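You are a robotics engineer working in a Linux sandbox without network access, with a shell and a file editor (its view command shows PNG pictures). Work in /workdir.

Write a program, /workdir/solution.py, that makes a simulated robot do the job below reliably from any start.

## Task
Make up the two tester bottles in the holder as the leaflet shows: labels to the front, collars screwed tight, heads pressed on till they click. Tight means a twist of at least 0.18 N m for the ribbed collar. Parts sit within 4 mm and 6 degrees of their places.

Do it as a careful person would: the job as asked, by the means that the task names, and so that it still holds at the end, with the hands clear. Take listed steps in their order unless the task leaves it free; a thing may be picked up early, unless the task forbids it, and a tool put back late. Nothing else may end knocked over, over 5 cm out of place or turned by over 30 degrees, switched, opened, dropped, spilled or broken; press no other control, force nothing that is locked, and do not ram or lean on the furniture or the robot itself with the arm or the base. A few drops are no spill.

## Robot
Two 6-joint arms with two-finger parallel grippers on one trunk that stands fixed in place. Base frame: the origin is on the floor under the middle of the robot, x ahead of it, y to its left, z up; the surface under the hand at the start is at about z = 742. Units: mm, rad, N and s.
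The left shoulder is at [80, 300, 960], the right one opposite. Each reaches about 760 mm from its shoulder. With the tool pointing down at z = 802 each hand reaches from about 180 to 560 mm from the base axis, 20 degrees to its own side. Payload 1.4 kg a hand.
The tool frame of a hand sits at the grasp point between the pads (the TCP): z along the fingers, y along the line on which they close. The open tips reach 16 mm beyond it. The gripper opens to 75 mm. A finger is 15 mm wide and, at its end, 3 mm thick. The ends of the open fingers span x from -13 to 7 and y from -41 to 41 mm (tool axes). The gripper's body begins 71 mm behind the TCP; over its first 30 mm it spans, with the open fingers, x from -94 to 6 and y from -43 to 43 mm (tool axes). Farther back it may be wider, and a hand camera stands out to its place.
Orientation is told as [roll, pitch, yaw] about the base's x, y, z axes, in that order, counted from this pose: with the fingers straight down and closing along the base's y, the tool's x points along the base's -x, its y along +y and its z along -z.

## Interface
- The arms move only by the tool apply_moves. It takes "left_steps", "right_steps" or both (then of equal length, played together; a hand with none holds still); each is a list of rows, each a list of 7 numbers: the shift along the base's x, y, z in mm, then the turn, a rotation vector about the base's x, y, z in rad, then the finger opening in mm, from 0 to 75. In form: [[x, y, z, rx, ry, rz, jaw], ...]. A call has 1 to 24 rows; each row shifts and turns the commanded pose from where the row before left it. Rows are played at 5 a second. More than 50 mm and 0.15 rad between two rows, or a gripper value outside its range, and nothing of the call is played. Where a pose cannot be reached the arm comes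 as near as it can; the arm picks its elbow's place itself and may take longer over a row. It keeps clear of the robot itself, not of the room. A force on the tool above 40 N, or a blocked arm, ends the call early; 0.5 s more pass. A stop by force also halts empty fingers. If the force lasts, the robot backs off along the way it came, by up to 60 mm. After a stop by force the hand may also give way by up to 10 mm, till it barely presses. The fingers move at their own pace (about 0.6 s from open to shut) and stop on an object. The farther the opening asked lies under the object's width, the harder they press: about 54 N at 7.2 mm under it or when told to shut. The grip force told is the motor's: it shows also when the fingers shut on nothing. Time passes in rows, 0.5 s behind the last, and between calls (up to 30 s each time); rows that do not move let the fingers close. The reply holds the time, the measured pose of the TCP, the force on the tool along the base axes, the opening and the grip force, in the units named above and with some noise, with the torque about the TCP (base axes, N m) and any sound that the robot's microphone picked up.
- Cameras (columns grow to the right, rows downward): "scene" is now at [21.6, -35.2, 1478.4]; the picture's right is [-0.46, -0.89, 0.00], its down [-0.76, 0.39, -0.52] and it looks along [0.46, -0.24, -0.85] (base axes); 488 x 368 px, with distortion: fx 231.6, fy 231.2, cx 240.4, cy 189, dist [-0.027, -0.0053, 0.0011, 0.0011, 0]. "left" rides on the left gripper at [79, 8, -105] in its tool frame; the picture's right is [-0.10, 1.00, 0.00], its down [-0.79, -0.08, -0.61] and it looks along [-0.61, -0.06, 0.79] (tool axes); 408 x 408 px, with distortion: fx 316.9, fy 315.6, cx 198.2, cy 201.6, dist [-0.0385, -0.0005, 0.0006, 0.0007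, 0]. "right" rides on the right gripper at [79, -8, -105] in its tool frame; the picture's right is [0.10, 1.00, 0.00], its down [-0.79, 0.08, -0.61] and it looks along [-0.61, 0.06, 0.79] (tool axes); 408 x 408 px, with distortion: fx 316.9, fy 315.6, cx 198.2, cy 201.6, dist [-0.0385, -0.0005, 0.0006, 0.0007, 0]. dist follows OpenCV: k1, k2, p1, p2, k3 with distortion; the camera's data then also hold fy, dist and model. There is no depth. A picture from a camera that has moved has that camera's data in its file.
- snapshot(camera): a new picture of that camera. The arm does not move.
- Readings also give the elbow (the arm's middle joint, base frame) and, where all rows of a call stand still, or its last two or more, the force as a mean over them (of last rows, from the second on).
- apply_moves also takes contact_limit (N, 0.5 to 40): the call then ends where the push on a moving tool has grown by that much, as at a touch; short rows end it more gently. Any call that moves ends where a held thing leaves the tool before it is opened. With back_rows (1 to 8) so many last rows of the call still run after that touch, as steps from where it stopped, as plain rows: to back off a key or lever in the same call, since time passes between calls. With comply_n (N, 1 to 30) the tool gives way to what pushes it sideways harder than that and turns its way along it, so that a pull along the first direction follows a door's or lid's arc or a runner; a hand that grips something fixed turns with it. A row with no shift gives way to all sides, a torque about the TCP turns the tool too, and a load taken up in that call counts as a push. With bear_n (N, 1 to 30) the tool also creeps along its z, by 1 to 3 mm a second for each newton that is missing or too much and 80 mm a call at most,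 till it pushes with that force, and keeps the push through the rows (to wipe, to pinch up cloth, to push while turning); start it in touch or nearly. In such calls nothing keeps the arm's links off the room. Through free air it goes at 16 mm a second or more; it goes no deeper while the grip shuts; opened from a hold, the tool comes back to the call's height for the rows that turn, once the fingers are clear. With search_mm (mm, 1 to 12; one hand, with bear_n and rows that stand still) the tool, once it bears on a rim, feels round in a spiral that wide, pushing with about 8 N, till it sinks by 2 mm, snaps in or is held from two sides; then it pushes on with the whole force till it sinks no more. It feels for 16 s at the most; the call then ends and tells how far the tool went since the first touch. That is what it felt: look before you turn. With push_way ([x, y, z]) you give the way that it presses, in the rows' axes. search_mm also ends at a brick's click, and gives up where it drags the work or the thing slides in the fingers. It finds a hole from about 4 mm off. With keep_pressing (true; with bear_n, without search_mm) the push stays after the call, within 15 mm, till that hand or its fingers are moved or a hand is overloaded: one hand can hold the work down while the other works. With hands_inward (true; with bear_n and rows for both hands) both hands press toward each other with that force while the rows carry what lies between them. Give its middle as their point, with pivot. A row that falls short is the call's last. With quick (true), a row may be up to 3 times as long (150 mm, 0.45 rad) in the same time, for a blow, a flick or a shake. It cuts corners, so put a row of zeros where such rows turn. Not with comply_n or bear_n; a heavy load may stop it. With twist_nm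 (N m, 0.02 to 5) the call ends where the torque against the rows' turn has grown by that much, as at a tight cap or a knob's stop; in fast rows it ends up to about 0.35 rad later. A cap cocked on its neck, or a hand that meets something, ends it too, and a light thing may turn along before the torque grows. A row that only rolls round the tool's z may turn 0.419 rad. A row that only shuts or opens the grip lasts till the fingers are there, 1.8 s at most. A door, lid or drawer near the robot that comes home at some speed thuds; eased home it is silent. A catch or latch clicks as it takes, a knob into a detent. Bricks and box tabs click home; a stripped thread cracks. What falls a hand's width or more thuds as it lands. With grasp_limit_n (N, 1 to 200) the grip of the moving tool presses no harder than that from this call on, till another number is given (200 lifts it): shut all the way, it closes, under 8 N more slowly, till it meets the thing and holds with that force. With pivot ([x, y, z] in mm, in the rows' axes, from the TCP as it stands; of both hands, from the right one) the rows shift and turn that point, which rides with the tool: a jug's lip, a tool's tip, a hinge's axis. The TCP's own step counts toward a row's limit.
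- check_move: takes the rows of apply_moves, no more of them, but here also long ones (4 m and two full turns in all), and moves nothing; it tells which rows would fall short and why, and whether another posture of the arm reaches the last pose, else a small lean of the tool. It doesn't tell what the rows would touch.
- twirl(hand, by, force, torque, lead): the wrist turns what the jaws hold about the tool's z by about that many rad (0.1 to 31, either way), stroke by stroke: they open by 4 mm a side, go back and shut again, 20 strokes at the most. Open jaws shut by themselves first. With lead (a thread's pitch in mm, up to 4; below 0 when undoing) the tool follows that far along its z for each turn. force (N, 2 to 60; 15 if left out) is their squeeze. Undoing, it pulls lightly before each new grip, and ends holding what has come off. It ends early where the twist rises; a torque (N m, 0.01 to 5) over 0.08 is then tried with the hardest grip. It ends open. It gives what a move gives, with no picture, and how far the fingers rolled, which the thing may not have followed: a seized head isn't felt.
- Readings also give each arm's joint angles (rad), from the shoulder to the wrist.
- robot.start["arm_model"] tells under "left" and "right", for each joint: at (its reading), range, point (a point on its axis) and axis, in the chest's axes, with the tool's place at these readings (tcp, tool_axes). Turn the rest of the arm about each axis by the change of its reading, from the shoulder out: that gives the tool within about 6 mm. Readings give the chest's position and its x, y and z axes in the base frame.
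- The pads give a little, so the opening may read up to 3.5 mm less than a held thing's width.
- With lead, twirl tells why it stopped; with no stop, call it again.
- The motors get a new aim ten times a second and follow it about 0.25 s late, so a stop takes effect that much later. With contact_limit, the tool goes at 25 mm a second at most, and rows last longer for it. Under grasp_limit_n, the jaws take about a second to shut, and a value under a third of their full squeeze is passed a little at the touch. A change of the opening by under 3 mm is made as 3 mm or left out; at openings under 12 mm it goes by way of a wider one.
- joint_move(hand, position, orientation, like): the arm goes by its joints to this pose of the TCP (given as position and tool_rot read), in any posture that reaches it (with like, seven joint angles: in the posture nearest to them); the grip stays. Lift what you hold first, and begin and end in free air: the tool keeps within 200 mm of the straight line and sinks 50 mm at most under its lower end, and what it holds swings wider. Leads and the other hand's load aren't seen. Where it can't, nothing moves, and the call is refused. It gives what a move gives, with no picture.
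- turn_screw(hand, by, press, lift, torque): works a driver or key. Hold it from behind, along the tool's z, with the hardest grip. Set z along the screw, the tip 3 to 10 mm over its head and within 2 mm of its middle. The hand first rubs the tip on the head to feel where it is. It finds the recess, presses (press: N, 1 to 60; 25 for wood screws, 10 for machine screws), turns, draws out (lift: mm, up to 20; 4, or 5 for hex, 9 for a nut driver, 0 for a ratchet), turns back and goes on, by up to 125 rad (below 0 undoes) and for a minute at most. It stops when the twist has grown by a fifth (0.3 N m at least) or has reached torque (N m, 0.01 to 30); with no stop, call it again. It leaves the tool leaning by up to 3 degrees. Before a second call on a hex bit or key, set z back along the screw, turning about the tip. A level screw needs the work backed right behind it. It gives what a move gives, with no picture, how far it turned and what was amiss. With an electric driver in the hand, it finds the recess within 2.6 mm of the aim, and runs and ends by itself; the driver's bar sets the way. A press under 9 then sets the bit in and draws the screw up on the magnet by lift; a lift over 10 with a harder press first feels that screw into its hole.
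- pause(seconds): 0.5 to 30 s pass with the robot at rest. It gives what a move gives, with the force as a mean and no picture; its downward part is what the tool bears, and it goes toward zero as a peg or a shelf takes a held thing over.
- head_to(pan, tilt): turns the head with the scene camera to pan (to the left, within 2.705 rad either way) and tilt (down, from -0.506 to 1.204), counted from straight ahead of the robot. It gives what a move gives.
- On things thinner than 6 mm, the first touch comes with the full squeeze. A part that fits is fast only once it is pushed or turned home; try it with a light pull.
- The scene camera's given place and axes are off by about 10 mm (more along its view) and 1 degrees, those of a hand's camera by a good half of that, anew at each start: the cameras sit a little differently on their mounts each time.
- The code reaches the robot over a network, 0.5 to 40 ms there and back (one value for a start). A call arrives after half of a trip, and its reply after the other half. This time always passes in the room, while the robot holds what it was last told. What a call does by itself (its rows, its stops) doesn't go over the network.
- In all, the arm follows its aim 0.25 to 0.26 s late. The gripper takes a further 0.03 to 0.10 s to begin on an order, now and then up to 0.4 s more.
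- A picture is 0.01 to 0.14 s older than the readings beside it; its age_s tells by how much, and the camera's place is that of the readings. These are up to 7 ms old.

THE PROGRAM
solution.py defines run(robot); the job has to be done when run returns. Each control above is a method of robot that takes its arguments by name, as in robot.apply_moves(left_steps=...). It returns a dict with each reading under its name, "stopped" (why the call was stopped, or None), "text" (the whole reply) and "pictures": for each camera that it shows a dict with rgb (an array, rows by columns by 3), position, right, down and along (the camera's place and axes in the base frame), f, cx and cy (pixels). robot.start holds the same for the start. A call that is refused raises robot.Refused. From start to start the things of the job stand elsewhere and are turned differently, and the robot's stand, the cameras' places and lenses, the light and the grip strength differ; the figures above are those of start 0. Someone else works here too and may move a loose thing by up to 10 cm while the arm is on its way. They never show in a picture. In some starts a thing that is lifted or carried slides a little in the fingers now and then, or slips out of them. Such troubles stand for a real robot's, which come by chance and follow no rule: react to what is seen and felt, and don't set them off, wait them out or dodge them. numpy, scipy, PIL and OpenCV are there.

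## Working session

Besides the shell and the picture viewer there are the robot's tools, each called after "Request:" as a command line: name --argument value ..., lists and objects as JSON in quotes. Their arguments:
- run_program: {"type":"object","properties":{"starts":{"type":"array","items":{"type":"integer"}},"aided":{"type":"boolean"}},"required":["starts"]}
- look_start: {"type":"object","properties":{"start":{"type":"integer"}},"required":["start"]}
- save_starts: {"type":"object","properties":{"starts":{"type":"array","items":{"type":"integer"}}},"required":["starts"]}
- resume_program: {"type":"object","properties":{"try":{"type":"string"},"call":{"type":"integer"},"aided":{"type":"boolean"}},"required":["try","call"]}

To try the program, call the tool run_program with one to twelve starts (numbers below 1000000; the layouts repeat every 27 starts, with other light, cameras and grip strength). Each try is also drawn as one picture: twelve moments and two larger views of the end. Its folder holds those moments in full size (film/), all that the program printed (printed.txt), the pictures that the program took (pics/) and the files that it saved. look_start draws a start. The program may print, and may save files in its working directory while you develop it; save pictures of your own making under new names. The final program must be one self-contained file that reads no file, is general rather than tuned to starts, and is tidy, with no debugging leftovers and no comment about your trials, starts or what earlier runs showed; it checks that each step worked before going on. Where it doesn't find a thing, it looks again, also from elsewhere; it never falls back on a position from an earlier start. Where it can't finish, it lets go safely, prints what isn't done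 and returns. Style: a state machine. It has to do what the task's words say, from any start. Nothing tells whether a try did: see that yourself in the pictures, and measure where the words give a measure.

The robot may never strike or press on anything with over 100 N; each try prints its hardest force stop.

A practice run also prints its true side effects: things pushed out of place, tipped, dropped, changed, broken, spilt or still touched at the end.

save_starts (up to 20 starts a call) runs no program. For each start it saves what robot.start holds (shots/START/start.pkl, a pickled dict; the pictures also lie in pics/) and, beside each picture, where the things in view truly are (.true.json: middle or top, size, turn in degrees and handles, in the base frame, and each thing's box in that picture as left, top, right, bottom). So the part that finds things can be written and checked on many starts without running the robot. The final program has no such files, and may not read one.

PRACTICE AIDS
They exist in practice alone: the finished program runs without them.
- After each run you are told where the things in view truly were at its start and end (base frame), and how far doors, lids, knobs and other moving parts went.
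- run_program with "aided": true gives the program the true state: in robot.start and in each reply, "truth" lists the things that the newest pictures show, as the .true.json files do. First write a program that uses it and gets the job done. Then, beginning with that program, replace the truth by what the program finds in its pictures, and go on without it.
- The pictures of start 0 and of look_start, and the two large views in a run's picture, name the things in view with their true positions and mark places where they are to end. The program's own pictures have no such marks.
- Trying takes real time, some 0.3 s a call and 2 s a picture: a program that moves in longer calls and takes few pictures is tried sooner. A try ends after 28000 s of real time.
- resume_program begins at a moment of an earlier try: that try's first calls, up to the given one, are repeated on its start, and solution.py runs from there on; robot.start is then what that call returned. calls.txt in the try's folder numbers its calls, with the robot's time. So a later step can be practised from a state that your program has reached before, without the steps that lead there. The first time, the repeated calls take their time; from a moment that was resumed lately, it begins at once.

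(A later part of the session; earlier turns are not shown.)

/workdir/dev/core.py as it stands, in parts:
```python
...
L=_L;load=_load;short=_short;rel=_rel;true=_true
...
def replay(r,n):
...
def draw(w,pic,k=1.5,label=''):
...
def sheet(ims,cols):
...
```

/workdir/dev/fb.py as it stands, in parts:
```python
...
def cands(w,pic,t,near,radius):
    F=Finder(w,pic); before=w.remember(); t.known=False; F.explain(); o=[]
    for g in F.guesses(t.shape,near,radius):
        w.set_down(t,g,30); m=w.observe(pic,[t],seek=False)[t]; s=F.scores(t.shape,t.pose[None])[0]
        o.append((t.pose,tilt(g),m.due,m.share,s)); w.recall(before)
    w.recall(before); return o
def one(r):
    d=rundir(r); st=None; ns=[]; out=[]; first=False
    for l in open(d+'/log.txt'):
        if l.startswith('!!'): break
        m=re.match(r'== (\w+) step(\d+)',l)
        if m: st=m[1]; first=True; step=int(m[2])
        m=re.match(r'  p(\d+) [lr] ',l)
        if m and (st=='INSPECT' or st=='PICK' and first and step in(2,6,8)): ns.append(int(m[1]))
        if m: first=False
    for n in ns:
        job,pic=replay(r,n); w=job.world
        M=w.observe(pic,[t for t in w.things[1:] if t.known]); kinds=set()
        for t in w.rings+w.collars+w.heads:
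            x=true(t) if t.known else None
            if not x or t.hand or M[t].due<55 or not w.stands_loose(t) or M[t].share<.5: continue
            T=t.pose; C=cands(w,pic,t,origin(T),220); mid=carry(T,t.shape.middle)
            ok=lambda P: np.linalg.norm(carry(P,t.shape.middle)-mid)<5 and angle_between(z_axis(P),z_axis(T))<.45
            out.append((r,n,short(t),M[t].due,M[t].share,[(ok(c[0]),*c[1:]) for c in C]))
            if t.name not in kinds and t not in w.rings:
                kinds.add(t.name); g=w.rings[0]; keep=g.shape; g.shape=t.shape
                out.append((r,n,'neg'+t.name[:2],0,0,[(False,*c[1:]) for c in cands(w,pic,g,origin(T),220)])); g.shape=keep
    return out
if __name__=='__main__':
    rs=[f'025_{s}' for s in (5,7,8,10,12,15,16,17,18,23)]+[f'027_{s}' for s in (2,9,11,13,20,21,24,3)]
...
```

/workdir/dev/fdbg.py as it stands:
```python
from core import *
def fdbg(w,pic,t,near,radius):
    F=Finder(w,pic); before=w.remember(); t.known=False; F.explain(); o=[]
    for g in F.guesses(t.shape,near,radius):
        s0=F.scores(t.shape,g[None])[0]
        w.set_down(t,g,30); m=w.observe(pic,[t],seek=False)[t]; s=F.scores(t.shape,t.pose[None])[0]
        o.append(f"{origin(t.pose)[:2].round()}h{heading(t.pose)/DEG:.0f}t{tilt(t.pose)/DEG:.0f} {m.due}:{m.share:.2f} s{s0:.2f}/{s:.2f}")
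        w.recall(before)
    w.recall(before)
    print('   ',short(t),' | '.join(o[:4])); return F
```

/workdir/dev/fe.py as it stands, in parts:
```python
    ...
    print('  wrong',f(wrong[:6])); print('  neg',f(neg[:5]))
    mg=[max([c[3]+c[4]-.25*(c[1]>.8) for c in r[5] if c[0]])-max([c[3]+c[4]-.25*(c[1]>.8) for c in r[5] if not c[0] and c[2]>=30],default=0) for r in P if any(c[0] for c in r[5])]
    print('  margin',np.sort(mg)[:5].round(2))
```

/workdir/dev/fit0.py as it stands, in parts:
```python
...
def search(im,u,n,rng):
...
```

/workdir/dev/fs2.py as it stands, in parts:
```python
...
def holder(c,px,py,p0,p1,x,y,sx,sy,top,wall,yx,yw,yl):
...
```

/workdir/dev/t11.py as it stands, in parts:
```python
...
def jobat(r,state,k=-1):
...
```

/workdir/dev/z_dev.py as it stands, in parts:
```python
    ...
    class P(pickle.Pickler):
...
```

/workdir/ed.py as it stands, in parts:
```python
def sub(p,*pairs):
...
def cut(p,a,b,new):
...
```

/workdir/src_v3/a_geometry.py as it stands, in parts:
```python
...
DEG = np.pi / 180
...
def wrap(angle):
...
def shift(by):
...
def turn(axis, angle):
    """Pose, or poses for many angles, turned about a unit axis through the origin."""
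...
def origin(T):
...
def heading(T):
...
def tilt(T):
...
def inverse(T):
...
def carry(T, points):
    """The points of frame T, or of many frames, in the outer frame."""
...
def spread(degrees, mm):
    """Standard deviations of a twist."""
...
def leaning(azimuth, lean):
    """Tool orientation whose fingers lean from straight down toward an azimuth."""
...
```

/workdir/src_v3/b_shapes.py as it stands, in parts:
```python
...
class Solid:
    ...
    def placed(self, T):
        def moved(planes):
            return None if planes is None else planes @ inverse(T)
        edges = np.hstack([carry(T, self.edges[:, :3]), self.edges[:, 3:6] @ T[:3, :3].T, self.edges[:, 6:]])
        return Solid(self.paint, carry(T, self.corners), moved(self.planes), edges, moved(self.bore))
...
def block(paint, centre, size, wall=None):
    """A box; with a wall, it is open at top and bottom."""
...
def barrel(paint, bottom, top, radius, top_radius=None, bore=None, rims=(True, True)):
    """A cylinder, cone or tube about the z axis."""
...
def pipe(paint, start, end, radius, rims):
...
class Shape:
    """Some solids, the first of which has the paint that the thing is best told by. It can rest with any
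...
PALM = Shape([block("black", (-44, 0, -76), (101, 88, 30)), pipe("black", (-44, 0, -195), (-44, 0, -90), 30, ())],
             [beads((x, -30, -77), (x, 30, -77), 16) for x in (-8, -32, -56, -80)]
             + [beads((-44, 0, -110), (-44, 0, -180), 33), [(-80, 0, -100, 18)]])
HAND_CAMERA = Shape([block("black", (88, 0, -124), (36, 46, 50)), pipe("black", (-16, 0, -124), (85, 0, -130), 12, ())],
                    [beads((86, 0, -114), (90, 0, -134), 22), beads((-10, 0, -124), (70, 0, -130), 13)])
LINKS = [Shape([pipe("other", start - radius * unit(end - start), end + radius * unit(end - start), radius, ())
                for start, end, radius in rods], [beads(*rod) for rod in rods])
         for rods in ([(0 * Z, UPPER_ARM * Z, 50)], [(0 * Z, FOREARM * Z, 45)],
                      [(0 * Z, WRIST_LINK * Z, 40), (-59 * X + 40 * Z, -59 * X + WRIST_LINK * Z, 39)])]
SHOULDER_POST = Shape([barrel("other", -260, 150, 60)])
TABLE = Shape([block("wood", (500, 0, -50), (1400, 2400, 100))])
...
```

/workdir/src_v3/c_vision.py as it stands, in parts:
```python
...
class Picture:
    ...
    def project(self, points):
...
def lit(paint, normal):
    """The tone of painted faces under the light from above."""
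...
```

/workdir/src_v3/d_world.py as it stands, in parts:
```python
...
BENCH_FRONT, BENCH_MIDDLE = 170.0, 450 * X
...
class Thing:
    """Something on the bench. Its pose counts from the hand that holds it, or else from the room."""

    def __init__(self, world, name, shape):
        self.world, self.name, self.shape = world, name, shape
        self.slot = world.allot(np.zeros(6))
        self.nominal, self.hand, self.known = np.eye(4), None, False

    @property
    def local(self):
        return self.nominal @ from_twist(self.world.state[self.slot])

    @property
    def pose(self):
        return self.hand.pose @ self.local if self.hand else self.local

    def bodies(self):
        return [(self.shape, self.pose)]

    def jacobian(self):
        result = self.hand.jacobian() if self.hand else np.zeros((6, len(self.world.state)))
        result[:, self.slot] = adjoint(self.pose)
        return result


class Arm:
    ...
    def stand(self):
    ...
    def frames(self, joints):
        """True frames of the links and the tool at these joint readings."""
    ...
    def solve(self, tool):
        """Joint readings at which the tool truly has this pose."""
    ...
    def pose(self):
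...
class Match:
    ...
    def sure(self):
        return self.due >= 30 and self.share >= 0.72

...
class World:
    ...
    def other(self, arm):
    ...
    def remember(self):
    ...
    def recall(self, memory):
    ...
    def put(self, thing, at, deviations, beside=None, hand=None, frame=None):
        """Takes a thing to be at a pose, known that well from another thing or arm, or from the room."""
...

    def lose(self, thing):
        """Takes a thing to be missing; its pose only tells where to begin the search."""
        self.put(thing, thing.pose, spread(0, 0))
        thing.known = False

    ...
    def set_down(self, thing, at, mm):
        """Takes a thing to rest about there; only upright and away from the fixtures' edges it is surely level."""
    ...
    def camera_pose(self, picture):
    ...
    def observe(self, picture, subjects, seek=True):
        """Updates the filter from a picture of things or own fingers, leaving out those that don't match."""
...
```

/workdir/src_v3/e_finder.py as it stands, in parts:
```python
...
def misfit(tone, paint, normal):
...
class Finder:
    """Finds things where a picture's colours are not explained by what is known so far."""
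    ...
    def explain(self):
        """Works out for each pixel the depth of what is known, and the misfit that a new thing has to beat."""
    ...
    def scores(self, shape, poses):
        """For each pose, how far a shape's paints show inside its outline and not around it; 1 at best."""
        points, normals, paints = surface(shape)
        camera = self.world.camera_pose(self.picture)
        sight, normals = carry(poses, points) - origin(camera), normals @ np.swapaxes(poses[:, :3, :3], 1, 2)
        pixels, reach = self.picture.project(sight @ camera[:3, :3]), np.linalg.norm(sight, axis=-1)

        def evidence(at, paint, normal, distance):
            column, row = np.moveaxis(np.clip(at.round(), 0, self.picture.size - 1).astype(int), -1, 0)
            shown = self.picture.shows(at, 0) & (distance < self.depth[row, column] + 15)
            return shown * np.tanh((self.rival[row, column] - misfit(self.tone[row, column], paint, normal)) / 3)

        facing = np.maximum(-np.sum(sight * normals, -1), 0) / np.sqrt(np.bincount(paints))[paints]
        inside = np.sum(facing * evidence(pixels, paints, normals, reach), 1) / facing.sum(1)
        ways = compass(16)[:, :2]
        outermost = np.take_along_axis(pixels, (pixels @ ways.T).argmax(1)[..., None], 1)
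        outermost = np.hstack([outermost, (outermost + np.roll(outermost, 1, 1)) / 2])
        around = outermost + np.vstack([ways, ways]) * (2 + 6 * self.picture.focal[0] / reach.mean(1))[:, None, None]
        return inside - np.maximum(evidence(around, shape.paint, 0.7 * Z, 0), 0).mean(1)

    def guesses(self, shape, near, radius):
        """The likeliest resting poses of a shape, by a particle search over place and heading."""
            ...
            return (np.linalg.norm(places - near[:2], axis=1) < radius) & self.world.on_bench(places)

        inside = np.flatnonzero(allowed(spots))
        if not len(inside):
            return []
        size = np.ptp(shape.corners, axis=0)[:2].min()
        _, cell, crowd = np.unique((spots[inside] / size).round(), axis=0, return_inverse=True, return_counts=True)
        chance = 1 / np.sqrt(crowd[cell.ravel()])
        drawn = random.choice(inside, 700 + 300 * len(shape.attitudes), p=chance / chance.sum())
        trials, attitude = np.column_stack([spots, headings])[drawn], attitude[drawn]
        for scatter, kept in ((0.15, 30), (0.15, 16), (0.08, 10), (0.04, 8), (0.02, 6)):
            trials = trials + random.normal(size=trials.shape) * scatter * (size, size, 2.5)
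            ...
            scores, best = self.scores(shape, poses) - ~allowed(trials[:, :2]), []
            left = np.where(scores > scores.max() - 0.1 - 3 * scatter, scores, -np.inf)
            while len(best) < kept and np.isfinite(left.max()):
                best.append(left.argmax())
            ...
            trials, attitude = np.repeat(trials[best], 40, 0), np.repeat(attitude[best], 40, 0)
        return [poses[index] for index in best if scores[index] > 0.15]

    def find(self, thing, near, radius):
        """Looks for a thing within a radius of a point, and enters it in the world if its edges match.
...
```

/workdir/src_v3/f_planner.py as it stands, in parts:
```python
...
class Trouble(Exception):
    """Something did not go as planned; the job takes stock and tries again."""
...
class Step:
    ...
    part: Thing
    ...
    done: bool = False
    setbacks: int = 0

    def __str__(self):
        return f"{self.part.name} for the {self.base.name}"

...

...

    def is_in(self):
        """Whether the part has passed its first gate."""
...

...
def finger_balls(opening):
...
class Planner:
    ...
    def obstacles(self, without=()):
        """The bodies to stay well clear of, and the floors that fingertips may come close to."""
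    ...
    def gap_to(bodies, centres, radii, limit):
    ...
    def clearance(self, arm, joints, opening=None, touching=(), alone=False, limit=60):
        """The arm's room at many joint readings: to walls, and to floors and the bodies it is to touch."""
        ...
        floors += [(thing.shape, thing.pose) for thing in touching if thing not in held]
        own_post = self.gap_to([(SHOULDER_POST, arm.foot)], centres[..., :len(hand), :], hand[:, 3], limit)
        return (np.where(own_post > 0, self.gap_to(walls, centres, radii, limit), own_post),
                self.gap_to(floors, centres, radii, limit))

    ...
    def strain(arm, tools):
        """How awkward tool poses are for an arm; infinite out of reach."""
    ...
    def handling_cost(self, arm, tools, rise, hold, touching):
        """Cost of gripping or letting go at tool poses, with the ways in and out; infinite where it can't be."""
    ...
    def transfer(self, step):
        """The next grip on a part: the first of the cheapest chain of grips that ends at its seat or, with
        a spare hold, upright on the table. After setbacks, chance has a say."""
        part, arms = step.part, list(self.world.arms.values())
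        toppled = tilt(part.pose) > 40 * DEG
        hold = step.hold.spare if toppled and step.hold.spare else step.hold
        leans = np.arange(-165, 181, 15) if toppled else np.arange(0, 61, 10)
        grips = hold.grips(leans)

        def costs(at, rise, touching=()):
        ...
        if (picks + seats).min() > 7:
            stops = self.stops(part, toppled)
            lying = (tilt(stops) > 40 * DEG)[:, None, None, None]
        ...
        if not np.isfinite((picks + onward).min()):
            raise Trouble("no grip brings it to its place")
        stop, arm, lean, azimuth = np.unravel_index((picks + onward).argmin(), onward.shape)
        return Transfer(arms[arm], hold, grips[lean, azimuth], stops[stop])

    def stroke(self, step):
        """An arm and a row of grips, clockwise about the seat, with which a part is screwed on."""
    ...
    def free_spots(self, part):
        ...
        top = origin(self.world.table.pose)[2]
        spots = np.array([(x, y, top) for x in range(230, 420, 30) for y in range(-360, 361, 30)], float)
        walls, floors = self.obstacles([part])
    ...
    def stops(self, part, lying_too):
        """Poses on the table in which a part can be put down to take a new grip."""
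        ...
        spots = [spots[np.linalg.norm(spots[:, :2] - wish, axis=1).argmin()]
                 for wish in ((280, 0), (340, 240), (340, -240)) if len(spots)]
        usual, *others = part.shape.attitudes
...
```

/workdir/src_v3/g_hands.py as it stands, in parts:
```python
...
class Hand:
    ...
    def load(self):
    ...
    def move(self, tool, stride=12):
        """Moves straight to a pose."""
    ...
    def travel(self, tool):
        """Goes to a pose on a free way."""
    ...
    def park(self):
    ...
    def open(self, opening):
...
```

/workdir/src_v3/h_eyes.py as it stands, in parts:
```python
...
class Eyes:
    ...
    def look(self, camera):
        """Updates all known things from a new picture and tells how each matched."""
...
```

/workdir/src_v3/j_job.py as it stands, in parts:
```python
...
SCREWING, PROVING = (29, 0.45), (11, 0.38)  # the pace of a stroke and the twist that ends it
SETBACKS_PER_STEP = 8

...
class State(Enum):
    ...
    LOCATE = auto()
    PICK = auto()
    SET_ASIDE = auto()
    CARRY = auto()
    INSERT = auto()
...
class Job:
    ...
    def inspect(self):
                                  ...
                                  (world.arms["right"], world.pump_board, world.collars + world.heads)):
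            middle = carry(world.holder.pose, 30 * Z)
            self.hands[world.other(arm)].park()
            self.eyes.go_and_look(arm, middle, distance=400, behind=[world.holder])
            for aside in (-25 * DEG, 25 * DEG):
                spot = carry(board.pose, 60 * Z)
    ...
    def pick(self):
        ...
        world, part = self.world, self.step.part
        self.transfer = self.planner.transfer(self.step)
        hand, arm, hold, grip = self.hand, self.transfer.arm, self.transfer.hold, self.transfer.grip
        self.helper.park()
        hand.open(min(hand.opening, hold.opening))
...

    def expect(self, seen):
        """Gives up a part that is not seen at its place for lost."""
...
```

```bash
cd /workdir && python3 - <<'E'
from ed import *
sub('dev/fb.py',"M=w.observe(pic,[t for t in w.things[1:] if t.known]); kinds=set()","""w.observe(pic,[t for t in w.things[1:] if t.known]); kinds=set()
        for t in (w.collars+w.heads)*3:
            if not t.known and n>=12: Finder(w,pic).find(t,origin(w.pump_board.pose),130)
        M=w.observe(pic,[t for t in w.things[1:] if t.known])""",
"if not x or t.hand or","if not x or not all(u.known for u in w.things if u.shape is t.shape) or t.hand or")
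sub('src/e_finder.py',"((0.15, 30), (0.15, 16), (0.08, 10), (0.04, 8), (0.02, 6))","((0.15, 60), (0.15, 40), (0.08, 24), (0.04, 16), (0.02, 12))",
"700 + 300 * len(shape.attitudes)","1000 + 600 * len(shape.attitudes)",
"return inside - np.maximum(","return inside - 2 * np.maximum(",
"if scores[index] > 0.15]","if scores[index] > -0.1]",
"scores > scores.max() - 0.1 - 3 * scatter","scores > scores.max() - 0.25 - 4 * scatter")
E
cd dev && python3 fb.py /tmp/fb1.pkl && python3 fe.py /tmp/fb1.pkl && python3 - <<'E'
import pickle
R=pickle.load(open('/tmp/fb1.pkl','rb'))
print([(r[0],r[1],r[2],r[3],round(r[4],2)) for r in R if 'neg' not in r[2] and not any(c[0] for c in r[5])])
E
```

```text
365 336.385933637619
ri 66 no right guess 2 share pct [0.77 0.83 0.89 0.94] score [0.43 0.54 0.73 0.91]
  wrong 0.87/0.93/54/t0@20p16 0.73/0.84/86/t90@21p8 0.72/0.84/84/t90@21p8 0.72/0.81/87/t90@21p8 0.70/0.88/93/t90@13p8 0.70/0.85/97/t90@12p8
  neg 
  margin [0.55 0.55 0.56 0.58 0.58]
co 101 no right guess 8 share pct [0.72 0.74 0.78 0.82] score [0.22 0.45 0.58 0.74]
  wrong 0.88/0.42/47/t90@10p16 0.80/0.66/76/t90@18p12 0.75/0.43/37/t90@2p13 0.75/0.36/71/t179@2p13 0.73/0.52/47/t90@10p13 0.73/0.39/36/t90@13p13
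  neg 0.99/0.04/47/t179@10p16 0.94/0.03/51/t179@18p12 0.94/-0.07/39/t179@15p120 0.92/-0.12/129/t24@18p114 0.90/0.02/104/t0@17p12
  margin [0.01 0.24 0.24 0.24 0.25]
he 90 no right guess 5 share pct [0.3  0.66 0.81 0.87] score [0.22 0.51 0.68 0.84]
  wrong 0.95/0.83/75/t0@9p12 0.92/0.89/67/t19@10p12 0.91/0.94/68/t19@2p13 0.91/0.91/67/t19@21p12 0.91/0.90/67/t19@13p13 0.90/0.89/74/t0@24p13
  neg 0.73/0.31/37/t90@20p124 0.72/0.23/30/t90@11p124 0.70/0.41/31/t90@11p124 0.67/0.19/37/t19@3p196 0.67/0.01/53/t90@23p204
  margin [-0.51 -0.14 -0.12 -0.09 -0.09]
[('025_5', 114, 'co1', 106, 0.88), ('025_8', 50, 'grri', 199, 0.95), ('025_8', 112, 'he0', 137, 0.91), ('025_15', 120, 'co1', 82, 0.89), ('025_16', 114, 'co0', 135, 0.9), ('025_16', 114, 'co1', 107, 0.89), ('025_17', 12, 'he1', 73, 0.89), ('027_2', 122, 'co0', 135, 0.92), ('027_2', 122, 'co1', 112, 0.92), ('027_11', 124, 'co1', 114, 0.87), ('027_11', 124, 'he0', 82, 0.83), ('027_20', 16, 'piri', 68, 0.92), ('027_3', 124, 'co0', 126, 0.87), ('027_3', 124, 'he0', 130, 0.82), ('027_3', 196, 'he1', 115, 0.77)]
```

```bash
cd /workdir/dev && cat > t9.py <<'E'
from fdbg import *
import sys
ims=[]
for a in sys.argv[1:]:
    r,n,nm=a.split(':')
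    job,pic=replay(r,n); w=job.world
    w.observe(pic,[t for t in w.things[1:] if t.known])
    t=next(t for t in w.things if short(t)==nm); print(a,origin(t.pose),tilt(t.pose)/DEG)
    F=fdbg(w,pic,t,origin(t.pose),220)
    ev=np.tanh((F.rival-misfit(F.tone,t.shape.paint,.7*Z))/3); evi=np.repeat(((ev+1)*127).astype(np.uint8)[...,None],3,2)
    px=pic.project(carry(inverse(w.camera_pose(pic))@t.pose,[t.shape.middle+(9,0,10)]))[0].astype(int); print('    tone',F.tone[px[1],px[0]],lit(t.shape.paint,Z))
    ims+=[cv2.resize(i,None,fx=.8,fy=.8) for i in (draw(w,pic,1),np.ascontiguousarray(evi[::-1,::-1]))]
sheet(ims,4)
E
python3 t9.py 025_16:114:co0 025_8:50:grri 025_8:112:he0 027_3:196:he1 | cut -c1-200; sed -n 1,62p ../src/c_vision.py
```

```text
025_16:114:co0 [ 371.26 -285.65  753.8 ] 0.15531410070813514
    co0 [ 396. -320.]h179t180 104:0.34 s0.36/0.36 | [ 390. -308.]h-64t0 113:0.34 s0.28/0.28 | [ 378. -304.]h-60t90 126:0.39 s0.19/0.19 | [ 374. -289.]h158t159 96:0.69 s0.12/-0.31
    tone [ 0.29 -0.05 -0.22] [ 0.5  -0.05 -0.18]
025_8:50:grri [409.78 179.29 746.26] 26.50503927701003
    grri [410. 181.]h67t0 157:0.41 s0.48/0.48 | [411. 183.]h139t90 218:0.26 s0.29/0.29 | [414. 179.]h88t90 172:0.28 s0.23/0.23 | [407. 174.]h-165t90 129:0.33 s0.20/0.20
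    tone [-1.46  0.56 -0.34] [-0.25  0.47 -0.32]
025_8:112:he0 [ 423.95 -359.65  746.12] 0.0956661165111975
    he0 [ 436. -349.]h-36t180 171:0.44 s0.67/0.67 | [ 420. -331.]h173t90 125:0.41 s0.66/0.66 | [ 421. -355.]h83t19 127:0.45 s0.63/0.63 | [ 429. -367.]h46t90 133:0.29 s0.59/0.59
    tone [-1.16 -0.06 -0.23] [-0.7  -0.05 -0.18]
027_3:196:he1 [ 430.3  -411.76  762.02] 0.24469806663654753
    he1 [ 425. -414.]h-3t18 123:0.57 s0.72/0.40 | [ 420. -414.]h-2t0 117:0.35 s0.71/0.71 | [ 431. -426.]h3t90 135:0.42 s0.63/0.63 | [ 427. -413.]h3t180 164:0.41 s0.57/0.57
    tone [-1.18 -0.06 -0.25] [-0.7  -0.05 -0.18]
# -------------------------------------------------------------------------------------- vision

OPPONENTS = np.array([[1 / 3, 1 / 3, 1 / 3], [-0.5, 1, -0.5], [0.5, 0, -0.5]], np.float32)


def sample(image, pixels):
    flat = pixels.reshape(len(pixels), -1, 2).astype(np.float32)
    values = cv2.remap(image, flat, None, cv2.INTER_LINEAR, borderMode=cv2.BORDER_REPLICATE)
    return values.reshape(pixels.shape[:-1] + image.shape[2:])


class Picture:
    """One picture with its lens; points and rays are in the camera's frame."""

    def __init__(self, camera, data):
        self.camera = camera
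        left, _, right = np.linalg.svd(np.column_stack([data["right"], data["down"], data["along"]]))
        self.read_pose = pose(left @ right, data["position"])
        self.focal = np.array([data["f"], data.get("fy", data["f"])])
        self.centre = np.array([data["cx"], data["cy"]])
        self.distortion = np.array(data.get("dist", np.zeros(5)), float)
        self.size = np.array(data["rgb"].shape[1::-1])
        self.colour = cv2.GaussianBlur(np.asarray(data["rgb"], np.float32), (0, 0), 0.7)
        self.tone = np.log(self.colour + 12) @ OPPONENTS.T

    def distort(self, flat):
        k1, k2, p1, p2, k3 = self.distortion
        x, y = flat[..., 0], flat[..., 1]
        r2 = np.minimum(x * x + y * y, 3.0)
        scale = 1 + r2 * (k1 + r2 * (k2 + r2 * k3))
        return np.stack([x * scale + 2 * p1 * x * y + p2 * (r2 + 2 * x * x),
                         y * scale + 2 * p2 * x * y + p1 * (r2 + 2 * y * y)], -1)

    def project(self, points):
        flat = np.clip(points[..., :2] / np.maximum(points[..., 2:], 1e-3), -9, 9)
        return self.distort(flat) * self.focal + self.centre

    def rays(self, pixels):
        flat = wanted = (pixels - self.centre) / self.focal
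        for _ in range(6):
            flat = flat + wanted - self.distort(flat)
        return unit(np.concatenate([flat, np.ones_like(flat[..., :1])], -1))

    def shows(self, pixels, border=4):
        return np.all((pixels > border) & (pixels < self.size - 1 - border), -1)


def cast(bodies, eye, rays, shrink=0.0):
    """What each ray meets among (shape, pose) bodies: distance, paint, normal, and body and solid number."""
    depth, normal = np.full(len(rays), np.inf), np.zeros((len(rays), 3))
    paint, source = np.zeros(len(rays), int), np.full((len(rays), 2), -1)
    for body, (shape, T) in enumerate(bodies):
        local_eye, local_rays = carry(inverse(T), eye), rays @ T[:3, :3]
        enter, leave, _, _ = ray_span(shape.box, local_eye, local_rays)
        near = np.flatnonzero((enter < leave) & (leave > 0) & (enter < depth))
        for number, solid in enumerate(shape.solids if len(near) else ()):
            reach, facing = solid.hit(local_eye, local_rays[near], shrink)
            closer = reach < depth[near]
            rows = near[closer]
            depth[rows], normal[rows] = reach[closer], facing[closer] @ T[:3, :3].T
            paint[rows], source[rows] = PAINT[solid.paint], (body, number)
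    return depth, paint, normal, source
```

View /tmp/m.png

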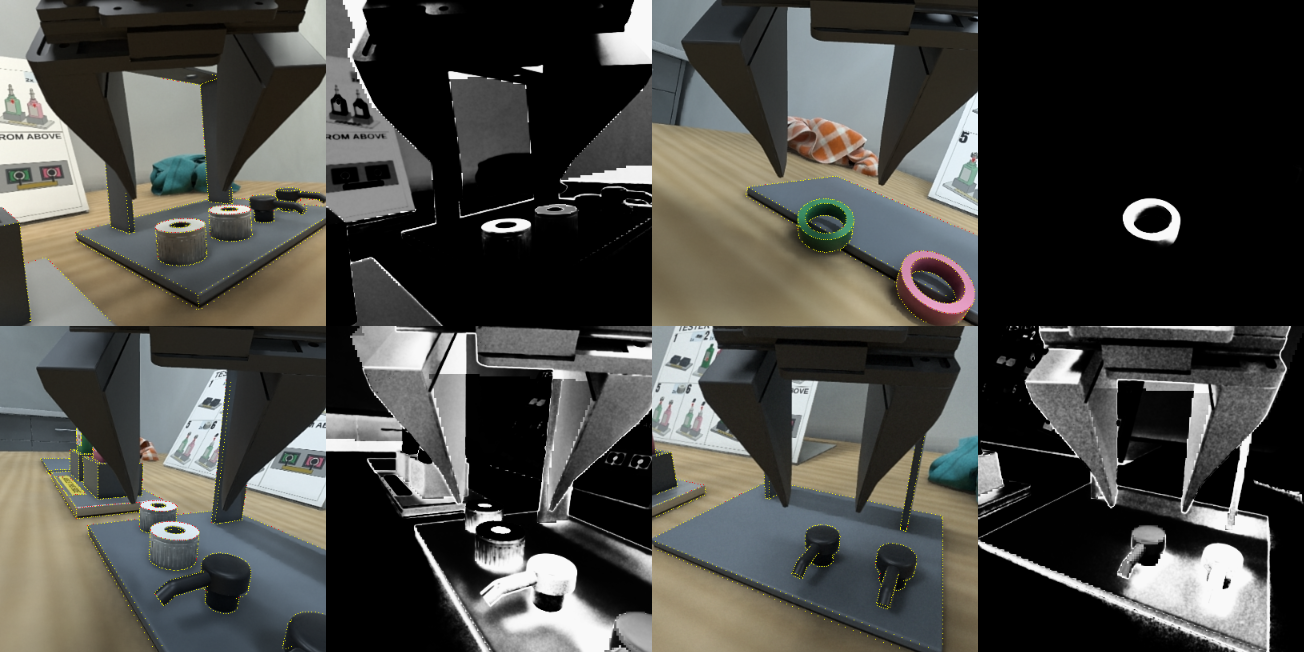

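```bash
cd /workdir && python3 - <<'E'
from ed import *
cut('src/e_finder.py',"    def find(self",None,'''    def try_out(self, thing, guess):
        """Fits a thing to the picture from a guess; gives how well its edges and its colours match."""
        close = self.picture.camera != "scene" and thing not in self.world.floor_heights
        self.world.set_down(thing, guess, 6 if close else 30)
        match = self.world.observe(self.picture, [thing], seek=close)[thing]
        return match, self.scores(thing.shape, thing.pose[None])[0]

    def find(self, thing, near, radius):
        """Looks for a thing within a radius of a point, and enters it in the world if it matches. A fixture is
        judged by its edges, since what stands on it hides its colours; those things go along with it."""
        world, results = self.world, []
        before = world.remember()
        riders = {rider: inverse(thing.pose) @ rider.pose for rider in world.riders(thing)}
        for each in (thing, *riders):
            each.known = False
        bare = world.remember()
        self.explain()
        for guess in self.guesses(thing.shape, near, radius):
            match, score = self.try_out(thing, guess)
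            merit = match.share + (0.47 * (match.due >= 50) if thing in world.floor_heights else score)
            if merit > 1.1 and (match.sure or self.picture.camera == "scene"):
                results.append((merit - 0.25 * min(tilt(guess), 1), world.remember()))
            world.recall(bare)
        world.recall(max(results, key=lambda result: result[0])[1] if results else before)
        for rider, place in riders.items() if results else ():
            world.put(rider, thing.pose @ place, spread((0.2, 0.2, 2), (1, 1, 0.3)), thing)
        return bool(results)
''')
sub('src/e_finder.py',"inside - 2 * np.max","inside - 1.5 * np.max")
sub('src/d_world.py',"self.share >= 0.72","self.share >= 0.68")
sub('dev/fb.py',"w.set_down(t,g,30); m=w.observe(pic,[t],seek=False)[t]; s=F.scores(t.shape,t.pose[None])[0]","m,s=F.try_out(t,g)")
sub('dev/fdbg.py',"w.set_down(t,g,30); m=w.observe(pic,[t],seek=False)[t]; s=F.scores(t.shape,t.pose[None])[0]","m,s=F.try_out(t,g)")
sub('dev/fe.py',".25*(c[1]>.8)",".25*min(c[1],1)")
E
grep -n "sure" src/*.py | cut -c1-120
cd dev && cat > sb.py <<'E'
# survey benchmark
from core import *
from multiprocessing import Pool
import json
def one(d):
    r=os.path.basename(d).replace('start',''); s=int(r.split('_')[1])
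    job,pic=replay(r,5); w=job.world; o=r
    L['truth']=[x for f in glob.glob(d+'/st/p0[01]*.pkl') for x in pickle.load(open(f,'rb'))[2] if int(f[-7:-4])<16]
    for t in [w.holder,w.pump_board,*w.bottles,w.bottle_board]:
        near=origin(w.holder.pose) if w.holder.known else BENCH_MIDDLE
        F=Finder(w,pic); before=w.remember(); F.explain(); good=[0]; bad=[0]
        for g in F.guesses(t.shape,near,480):
            m,sc=F.try_out(t,g); x=true(t); merit=m.share+(0.47*(m.due>=50) if t in w.floor_heights else sc)-.25*min(tilt(g),1)
            ok=not x or np.linalg.norm(carry(t.pose,t.shape.middle)-x['centre'])<45 and tilt(g)<.3
            (good if ok else bad).append(merit); w.recall(before)
        ok=Finder(w,pic).find(t,near,480); x=true(t)
        o+=f" {short(t)}{'' if ok else '!!'} {max(good):.2f}/{max(bad):.2f}"+(f" y{wrap((heading(t.pose)-(x['yaw']+90)*DEG)*(1+(t is w.bottle_board)))/DEG:.0f}" if x else '')
    return o
if __name__=='__main__':
    print('\n'.join(Pool(2).map(one,sorted(glob.glob('/workdir/runs/02[57]_*')),1)))
E
python3 sb.py;  python3 fb.py /tmp/fb2.pkl && python3 fe.py /tmp/fb2.pkl
```

```text
src/d_world.py:120:    def sure(self):
src/d_world.py:248:        """Takes a thing to rest about there; only upright and away from the fixtures' edges it is su
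src/e_finder.py:125:            if merit > 1.1 and (match.sure or self.picture.camera == "scene"):
025_10 ho 1.27/0.00 y-0 pubo 1.32/0.00 y-1 grbo 1.62/0.71 y-2 pibo 1.60/1.24 y-1 bobo 1.44/0.00 y-1
025_11 ho 1.26/0.00 y1 pubo 1.30/0.00 y1 grbo 1.73/0.97 y5 pibo 1.63/0.90 y0 bobo 1.25/0.00 y2
025_12 ho 1.26/0.00 y-2 pubo 1.30/0.00 y-2 grbo 1.65/0.87 y-3 pibo 1.54/0.89 y-3 bobo 1.40/0.00 y-4
025_15 ho 1.25/0.00 y1 pubo 1.24/0.00 y1 grbo 1.62/0.00 y1 pibo 1.60/1.22 y176 bobo 1.33/0.00 y2
025_16 ho 1.26/0.00 y0 pubo 1.27/0.00 y-0 grbo 1.55/1.26 y-2 pibo 1.71/1.03 y0 bobo 1.36/0.00 y1
025_17 ho 1.28/0.00 y1 pubo 1.27/0.74 y0 grbo 1.64/0.00 y0 pibo 1.65/0.00 y2 bobo 1.34/0.00 y1
025_18 ho 1.26/0.00 y1 pubo 1.26/0.00 y1 grbo 1.61/0.00 y3 pibo 1.68/0.84 y-4 bobo 1.37/1.45 y5
025_23 ho 1.27/0.00 y0 pubo 1.31/0.92 y0 grbo 1.58/0.72 y-1 pibo 1.56/1.13 y21 bobo 1.38/0.00 y-0
025_5 ho 1.22/0.00 y1 pubo 1.22/0.68 y1 grbo 1.60/0.00 y2 pibo 1.59/0.96 y1 bobo 1.35/0.00 y2
025_7 ho 1.26/0.00 y1 pubo 1.21/0.00 y0 grbo 1.58/0.00 y1 pibo 1.64/0.78 y-1 bobo 1.34/0.00 y-0
025_8 ho 1.26/0.00 y0 pubo 1.28/0.79 y1 grbo 1.62/0.00 y0 pibo 1.71/0.99 y0 bobo 1.27/0.00 y2
025_9 ho 1.25/0.00 y-1 pubo 1.29/0.00 y-1 grbo 1.72/1.46 y-0 pibo 1.67/0.85 y-1 bobo 1.34/0.00 y-2
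027_11 ho 1.26/0.00 y1 pubo 1.30/0.00 y1 grbo 1.72/0.98 y4 pibo 1.58/0.91 y0 bobo 1.25/0.00 y2
027_13 ho 1.24/0.00 y1 pubo 1.29/0.00 y1 grbo 1.61/0.00 y1 pibo 1.66/0.00 y1 bobo 1.41/0.00 y1
027_19 ho 1.26/0.00 y0 pubo 1.28/0.88 y-0 grbo 1.47/1.21 y-2 pibo 1.75/1.34 y-1 bobo 1.29/0.00 y1
027_2 ho 1.28/0.00 y-1 pubo 1.27/0.00 y-1 grbo 1.62/0.00 y1 pibo 1.60/1.26 y-3 bobo 1.27/0.00 y-1
027_20 ho 1.27/0.00 y-2 pubo 1.29/0.00 y-2 grbo 1.57/1.06 y-1 pibo 1.71/1.33 y-7 bobo 1.26/0.00 y-3
027_21 ho 1.21/0.00 y0 pubo 1.30/0.00 y-0 grbo 1.61/0.81 y-1 pibo 1.57/1.16 y-178 bobo 1.43/0.00 y-1
027_22 ho 1.24/0.00 y0 pubo 1.25/0.00 y0 grbo 1.61/1.23 y-2 pibo 1.65/1.05 y2 bobo 1.24/1.44 y1
027_24 ho 1.25/0.00 y1 pubo 1.24/0.00 y1 grbo 1.59/0.83 y2 pibo 1.73/1.28 y-4 bobo 1.40/0.00 y3
027_25 ho 1.23/0.00 y-1 pubo 1.27/0.78 y-1 grbo 1.45/1.23 y-3 pibo 1.60/0.90 y1 bobo 1.38/0.00 y-1
027_26 ho 1.27/0.00 y0 pubo 1.26/0.65 y0 grbo 1.57/0.00 y1 pibo 1.60/1.09 y-1 bobo 1.31/0.00 y2
027_3 ho 1.25/0.00 y0 pubo 1.25/0.73 y-1 grbo 1.21/0.76 y1 pibo 1.61/0.00 y0 bobo 1.42/0.00 y0
027_9 ho 1.25/0.00 y-1 pubo 1.29/0.00 y-1 grbo 1.72/1.50 y-1 pibo 1.66/0.89 y-2 bobo 1.34/0.00 y-2
368 411.2117848396301
ri 66 no right guess 0 share pct [0.78 0.83 0.89 0.94] score [0.43 0.53 0.74 0.91]
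  wrong 0.73/0.82/87/t90@21p8 0.72/0.81/89/t90@21p8 0.71/0.86/92/t90@10p8 0.71/0.81/91/t90@21p8 0.70/0.87/92/t90@13p8 0.70/0.60/75/t90@18p8
  neg 
  margin [0.55 0.57 0.58 0.59 0.59]
co 101 no right guess 3 share pct [0.72 0.75 0.79 0.83] score [-0.17  0.35  0.55  0.73]
  wrong 0.90/0.47/36/t90@18p16 0.90/0.38/52/t90@10p16 0.86/0.38/46/t90@10p16 0.79/0.66/76/t90@18p12 0.78/0.33/47/t90@13p13 0.75/0.46/46/t90@10p13
  neg 1.00/-0.01/37/t90@5p114 0.98/0.06/43/t179@10p16 0.96/-0.07/95/t179@23p130 0.92/0.02/129/t24@18p114 0.92/-0.01/84/t0@8p112
  margin [-0.19  0.02  0.28  0.29  0.35]
he 92 no right guess 6 share pct [0.4  0.78 0.84 0.87] score [0.26 0.53 0.66 0.84]
  wrong 0.93/0.91/67/t19@21p12 0.93/0.41/63/t19@7p184 0.92/0.90/67/t19@10p12 0.92/0.89/66/t19@24p13 0.92/0.88/67/t19@9p12 0.92/0.85/68/t19@8p13
  neg 0.89/-0.49/64/t19@15p184 0.88/-0.23/77/t0@16p180 0.81/-0.21/35/t179@15p184 0.80/-0.17/64/t179@13p170 0.79/0.38/75/t90@16p114
  margin [-0.32 -0.07 -0.05 -0.04  0.04]
```

```bash
cd /workdir && python3 - <<'E'
from ed import *
sub('src/e_finder.py',"facing * evidence(pixels, paints, normals, reach), 1)","facing * evidence(pixels, paints, normals, reach).clip(-0.2), 1)",
"""            match, score = self.try_out(thing, guess)
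            merit = match.share + (0.47 * (match.due >= 50) if thing in world.floor_heights else score)
            if merit > 1.1 and (match.sure or self.picture.camera == "scene"):
                results.append((merit - 0.25""","""            match, score = self.try_out(thing, guess)
            if match.share + score > 1.1 and score > 0.3 and (match.good if self.picture.camera == "scene" else match.sure):
                results.append((match.share + score - 0.25""",
"""if it matches. A fixture is
        judged by its edges, since what stands on it hides its colours; those things go along with it.""","""if it matches.
        What stood on it goes along.""",
"if scores[index] > -0.1]","if scores[index] > 0.2]")
sub('dev/sb.py',"(0.47*(m.due>=50) if t in w.floor_heights else sc)","sc","""+(f" y{wrap((heading(t.pose)-(x['yaw']+90)*DEG)*(1+(t is w.bottle_board)))/DEG:.0f}" if x else '')""","")
E
cd dev; python3 sb.py | awk '{for(i=3;i<=11;i+=2){split($i,a,"/"); if(!(i in lo)||a[1]<lo[i]){lo[i]=a[1];w[i]=$1}; m=a[1]-a[2]; if(!(i in mg)||m<mg[i]){mg[i]=m;v[i]=$1}; n[i]=$(i-1)}} /!!/{print} END{for(i=3;i<=11;i+=2)print n[i],"min",lo[i],w[i],"margin",mg[i],v[i]}';  python3 fb.py /tmp/fb2.pkl && python3 fe.py /tmp/fb2.pkl
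```

```text
ho min 1.29 027_19 margin 0.46 025_17
pubo min 1.17 027_19 margin 0.39 027_19
grbo min 1.53 027_25 margin 0.23 027_25
pibo min 1.56 025_23 margin 0.31 027_2
bobo min 1.13 027_22 margin 0.53 027_22
370 397.3922505378723
ri 66 no right guess 0 share pct [0.8  0.82 0.89 0.94] score [0.43 0.64 0.78 0.91]
  wrong 0.90/0.86/94/t0@16p44 0.73/0.83/86/t90@21p8 0.73/0.60/66/t90@18p8 0.72/0.81/86/t90@21p8 0.72/0.77/125/t90@15p8 0.71/0.89/92/t90@13p8
  neg 
  margin [-0.06  0.45  0.5   0.51  0.52]
co 101 no right guess 2 share pct [0.7  0.74 0.79 0.83] score [0.22 0.42 0.6  0.75]
  wrong 0.96/0.42/48/t90@10p16 0.91/0.82/63/t0@15p13 0.89/0.33/83/t0@15p120 0.86/0.62/147/t0@13p114 0.79/0.77/76/t90@18p12 0.78/0.41/46/t90@13p13
  neg 0.90/0.17/39/t179@3p124 0.88/0.23/126/t0@20p124 0.77/0.04/32/t90@23p13 0.76/0.13/49/t90@3p124 0.75/0.07/48/t90@10p12
  margin [-0.12 -0.08 -0.    0.07  0.11]
he 93 no right guess 6 share pct [0.68 0.8  0.84 0.88] score [0.22 0.51 0.69 0.85]
  wrong 0.93/0.90/67/t19@13p13 0.92/0.91/67/t19@10p12 0.92/0.89/68/t19@9p12 0.92/0.89/66/t19@24p13 0.92/0.85/68/t19@8p13 0.92/0.61/81/t19@17p175
  neg 0.92/-0.59/68/t19@13p114 0.86/-0.42/68/t19@15p184 0.81/-0.27/51/t19@16p180 0.79/0.40/49/t90@3p196 0.79/-0.48/103/t0@7p184
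  margin [-0.26 -0.1  -0.06  0.02  0.02]
```

```bash
cd /workdir && python3 - <<'E'
from ed import *
sub('src/d_world.py',"self.due >= 30 and self.share >= 0.68","self.due >= 15 and self.share >= 0.66",
'''    def lose(self, thing):
        """Takes a thing to be missing; its pose only tells where to begin the search."""
        self.put(thing, thing.pose, spread(0, 0))''','''    def lose(self, thing, near=None):
        """Takes a thing to be missing; its pose only tells where to begin the search."""
        self.put(thing, (near or thing).pose, spread(0, 0))''')
sub('src/e_finder.py','''if match.share + score > 1.1 and score > 0.3 and (match.good if self.picture.camera == "scene" else match.sure):''',
'''if match.sure and score > (0.25 if self.picture.camera == "scene" else 0.42):''')
sub('src/b_shapes.py','SHOULDER_POST = Shape([barrel("other", -260, 150, 60)])',
'''TRUNK = Shape([block("other", (-30, 0, 435), (400, 1000, 870)), block("other", (-50, 0, 1200), (200, 130, 700)),
               *(pipe("other", (60, y, 700), (60, y, 1110), 60, ()) for y in (300, -300))])''')
sub('src/f_planner.py','''        own_post = self.gap_to([(SHOULDER_POST, arm.foot)], centres[..., :len(hand), :], hand[:, 3], limit)
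        return (np.where(own_post > 0, self.gap_to(walls, centres, radii, limit), own_post),
                self.gap_to(floors, centres, radii, limit))''','''        upper_arm = len(hand) + np.arange(len(LINKS[0].balls))
        trunk = self.gap_to([(TRUNK, arm.stand())], np.delete(centres, upper_arm, -2), np.delete(radii, upper_arm), 1)
        return np.where(trunk > 0, self.gap_to(walls, centres, radii, limit), trunk), self.gap_to(floors, centres, radii, limit)''',
'''            raise Trouble("no grip brings it to its place")
''','''            return None
''',
'''        a spare hold, upright on the table. After setbacks''','''        a spare hold, upright on the table; None if there is none. After setbacks''',
"((280, 0), (340, 240), (340, -240))","((340, 0), (380, 160), (380, -160), (380, 340), (380, -340))",
"for x in range(230, 420, 30) for y in range(-360, 361, 30)","for x in range(240, 460, 20) for y in range(-360, 361, 20)",
'''    def stroke(self, step):''','''    def rake_strokes(self, part, azimuth, length):
        """For many attitudes of the shut fingers, the poses in which they come in over a part, go down behind it
        and draw it toward an azimuth."""
        way, balls, radii = carry(turn(Z, azimuth), X), carry(part.pose, part.shape.balls[:, :3]), part.shape.balls[:, 3]
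        slants, rolls, leans = (grid.ravel() * DEG for grid in np.meshgrid((15, 30, 40, 50), (-90, 90), range(-15, 46, 15)))
        tools = shift(balls.mean(0)) @ turn(Z, azimuth) @ turn(Y, slants) @ leaning(rolls, leans) @ shift((5, 0, -4))
        tips, faces = finger_balls(0), carry(turn(Z, azimuth) @ turn(Y, slants), X)
        floor, top = (balls[:, 2] - radii).min(), (balls[:, 2] + radii).max()
        behind = ((faces @ (balls.mean(0) - balls).T + radii).max(1) + 11) / np.cos(slants)
        rise = floor + 4 - (carry(tools, tips[:, :3])[..., 2] - tips[:, 3]).min(1)
        over, out = (top - floor + 3) * Z, (length + 7) * way
        path = np.array([out + 30 * way + 2 * over, out + over, over, 0 * Z, out])
        return shift(path[:, None] + np.outer(rise, Z) - np.outer(behind, way)) @ tools

    def rake(self, step):
        """An arm, its poses and the part's shift for drawing a part to where it can be gripped."""
        part, arms, options = step.part, self.world.arms.values(), []
        hold, _, grips = step.grips()
        walls, floors = self.obstacles([part])
        for azimuth, length in itertools.product(np.arange(0, 360, 15) * DEG, (30, 50, 70, 90)):
            run = carry(turn(Z, azimuth), np.outer(np.linspace(0, length, 10), X))
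            swept = carry(shift(run) @ part.pose, part.shape.balls[:, :3]), part.shape.balls[:, 3]
            if any((gaps < gaps[0] - 1).any() for gaps in (self.gap_to(walls, *swept, 9), self.gap_to(floors, *swept, 0))):
                continue
            grip = min(self.handling_cost(arm, shift(run[-1]) @ part.pose @ grips, 25, hold, [part]).min() for arm in arms)
            for arm in arms if np.isfinite(grip) else ():
                strokes = self.rake_strokes(part, azimuth, length)
                ways = np.linspace(strokes[:-1], strokes[1:], 4, axis=1)
                room, under = np.min(self.clearance(arm, arm.solve(ways), 0, [part], True, 20), 2)
                cost = self.strain(arm, strokes).max(0) + 30 / np.maximum(room.min(0), 1) + grip + length / 100
                cost[(room.min(0) < 3) | (under[:-1].min(0) < 0)] = np.inf
                options.append((cost.min(), arm, strokes[:, cost.argmin()], run[-1]))
        cost, *best = min(options, key=lambda option: option[0], default=[np.inf])
        if not np.isfinite(cost):
            raise Trouble("it can't be got at")
        return best

    def stroke(self, step):''',
'''        toppled = tilt(part.pose) > 40 * DEG
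        hold = step.hold.spare if toppled and step.hold.spare else step.hold
        leans = np.arange(-165, 181, 15) if toppled else np.arange(0, 61, 10)
        grips = hold.grips(leans)
''','''        hold, leans, grips = step.grips()
''',
"self.stops(part, toppled)","self.stops(part, step.toppled)",
'''    def is_in(self):''','''    @property
    def toppled(self):
        return tilt(self.part.pose) > 40 * DEG

    def grips(self):
        """The hold for the part as it lies, and its leans and grips."""
        hold = self.hold.spare if self.toppled and self.hold.spare else self.hold
        leans = np.arange(-165, 181, 15) if self.toppled else np.arange(0, 61, 10)
        return hold, leans, hold.grips(leans)

    def is_in(self):''',
"    setbacks: int = 0\n","    setbacks: int = 0\n    picks: int = 0\n")
sub('src/j_job.py',"    PICK = auto()\n","    PICK = auto()\n    RAKE = auto()\n",
'''        self.transfer = self.planner.transfer(self.step)
        hand, arm, hold, grip = self.hand, self.transfer.arm, self.transfer.hold, self.transfer.grip
''','''        self.step.picks += 1
        if self.step.picks > PICKS_PER_STEP:
            raise Trouble("no grip on it has served")
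        self.transfer = self.planner.transfer(self.step)
        if self.transfer is None:
            return State.RAKE
        hand, arm, hold, grip = self.hand, self.transfer.arm, self.transfer.hold, self.transfer.grip
''',
"SETBACKS_PER_STEP = 8","SETBACKS_PER_STEP, PICKS_PER_STEP = 8, 16",
'''    def expect(self, seen):''','''    def rake(self):
        """Draws a part that can't be gripped where it is into the open with the shut fingers."""
        part = self.step.part
        arm, (outside, *tools), run = self.planner.rake(self.step)
        hand, ways = self.hands[arm], shift(-origin(part.pose)) @ tools
        self.hands[self.world.other(arm)].park()
        hand.open(0.0)
        hand.travel(outside)
        for way in ways:
            self.eyes.look(arm.name)
            hand.move(shift(origin(part.pose)) @ way, 6)
        hand.move(outside)
        self.world.set_down(part, shift(run) @ part.pose, 8)
        self.world.lose(part)
        return State.LOCATE

    def expect(self, seen):''',
'''            middle = carry(world.holder.pose, 30 * Z)
''','''            middle = carry(world.holder.pose, 30 * Z)
            for part in parts:
                world.lose(part, board)
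''')
E
cd dev && cat > t13.py <<'E'
from t11 import *
import time
# trunk gap on all recorded configurations
lo=[]
for d in sorted(glob.glob('/workdir/runs/02[57]_*')):
    for f in glob.glob(d+'/st/p*[05].job'):
        job=load(f,None)
        for arm in job.world.arms.values():
            fr=arm.frames(arm.joints); g={}
            for n,F,b in (('palm',fr[-1],PALM.balls),('cam',fr[-1],HAND_CAMERA.balls+[0,0,0,4]),('fore',fr[2],LINKS[1].balls),('link',fr[3],LINKS[2].balls)):
                g[n]=float(Planner.gap_to([(TRUNK,arm.stand())],carry(F,b[:,:3]),b[:,3],30))
            n=min(g,key=g.get); lo.append((round(g[n]),n,job.state.name))
print(len(lo),sorted(set(lo))[:25])
for r,k in (('027_2',-1),('027_13',7)):
    job=jobat(r,'PICK',k); w=job.world; p=job.step.part; P=job.planner; B=w.pump_board.pose; job.step.setbacks=0
    for x in (10,30,60):
        o=''
        for y in (-45,0,25,50):
            w.set_down(p,B@shift((x,y,8)),1); t=time.time()
            if P.transfer(job.step): o+=' | grip'; continue
            try: arm,tools,run=P.rake(job.step)
            except Trouble: o+=' | NONE'; continue
            c=P.clearance(arm,arm.solve(np.linspace(tools[:-1],tools[1:],5)),0,[p],True,30)[0].min()
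            o+=f" | {arm.name[0]} to{carry(inverse(B),origin(p.pose)+run)[:2].round()} t{180-tilt(tools[0])/DEG:.0f} c{c:.0f} {time.time()-t:.0f}s"
        print(x,o,flush=True)
E
time python3 t13.py
```

```text
1706 [(-10, 'fore', 'INSERT'), (-5, 'cam', 'PICK'), (-5, 'fore', 'CHOOSE'), (-3, 'cam', 'PICK'), (-2, 'cam', 'PICK'), (-2, 'fore', 'CHECK'), (-2, 'fore', 'INSERT'), (-1, 'cam', 'CARRY'), (-1, 'cam', 'INSERT'), (-1, 'cam', 'RELEASE'), (1, 'cam', 'CARRY'), (1, 'fore', 'INSERT'), (2, 'cam', 'CHECK'), (2, 'cam', 'INSERT'), (2, 'cam', 'RELEASE'), (3, 'cam', 'CARRY'), (4, 'cam', 'INSERT'), (4, 'fore', 'INSERT'), (5, 'cam', 'CHOOSE'), (5, 'cam', 'INSERT'), (5, 'fore', 'PICK'), (8, 'cam', 'INSERT'), (8, 'cam', 'PICK'), (8, 'fore', 'CARRY'), (8, 'fore', 'INSERT')]
10  | grip | grip | grip | grip
30  | r to[  0. -42.] t50 c7 18s | r to[0. 3.] t56 c6 24s | r to[ 3. 13.] t52 c6 24s | r to[ 0. 53.] t52 c4 22s
60  | NONE | NONE | NONE | NONE
10  | grip | grip | grip | grip
30  | NONE | r to[  2. -10.] t56 c4 20s | r to[ 2. 15.] t52 c5 21s | NONE
60  | NONE | NONE | NONE | NONE
real	5m26.124s
user	5m24.789s
sys	0m1.168s
```

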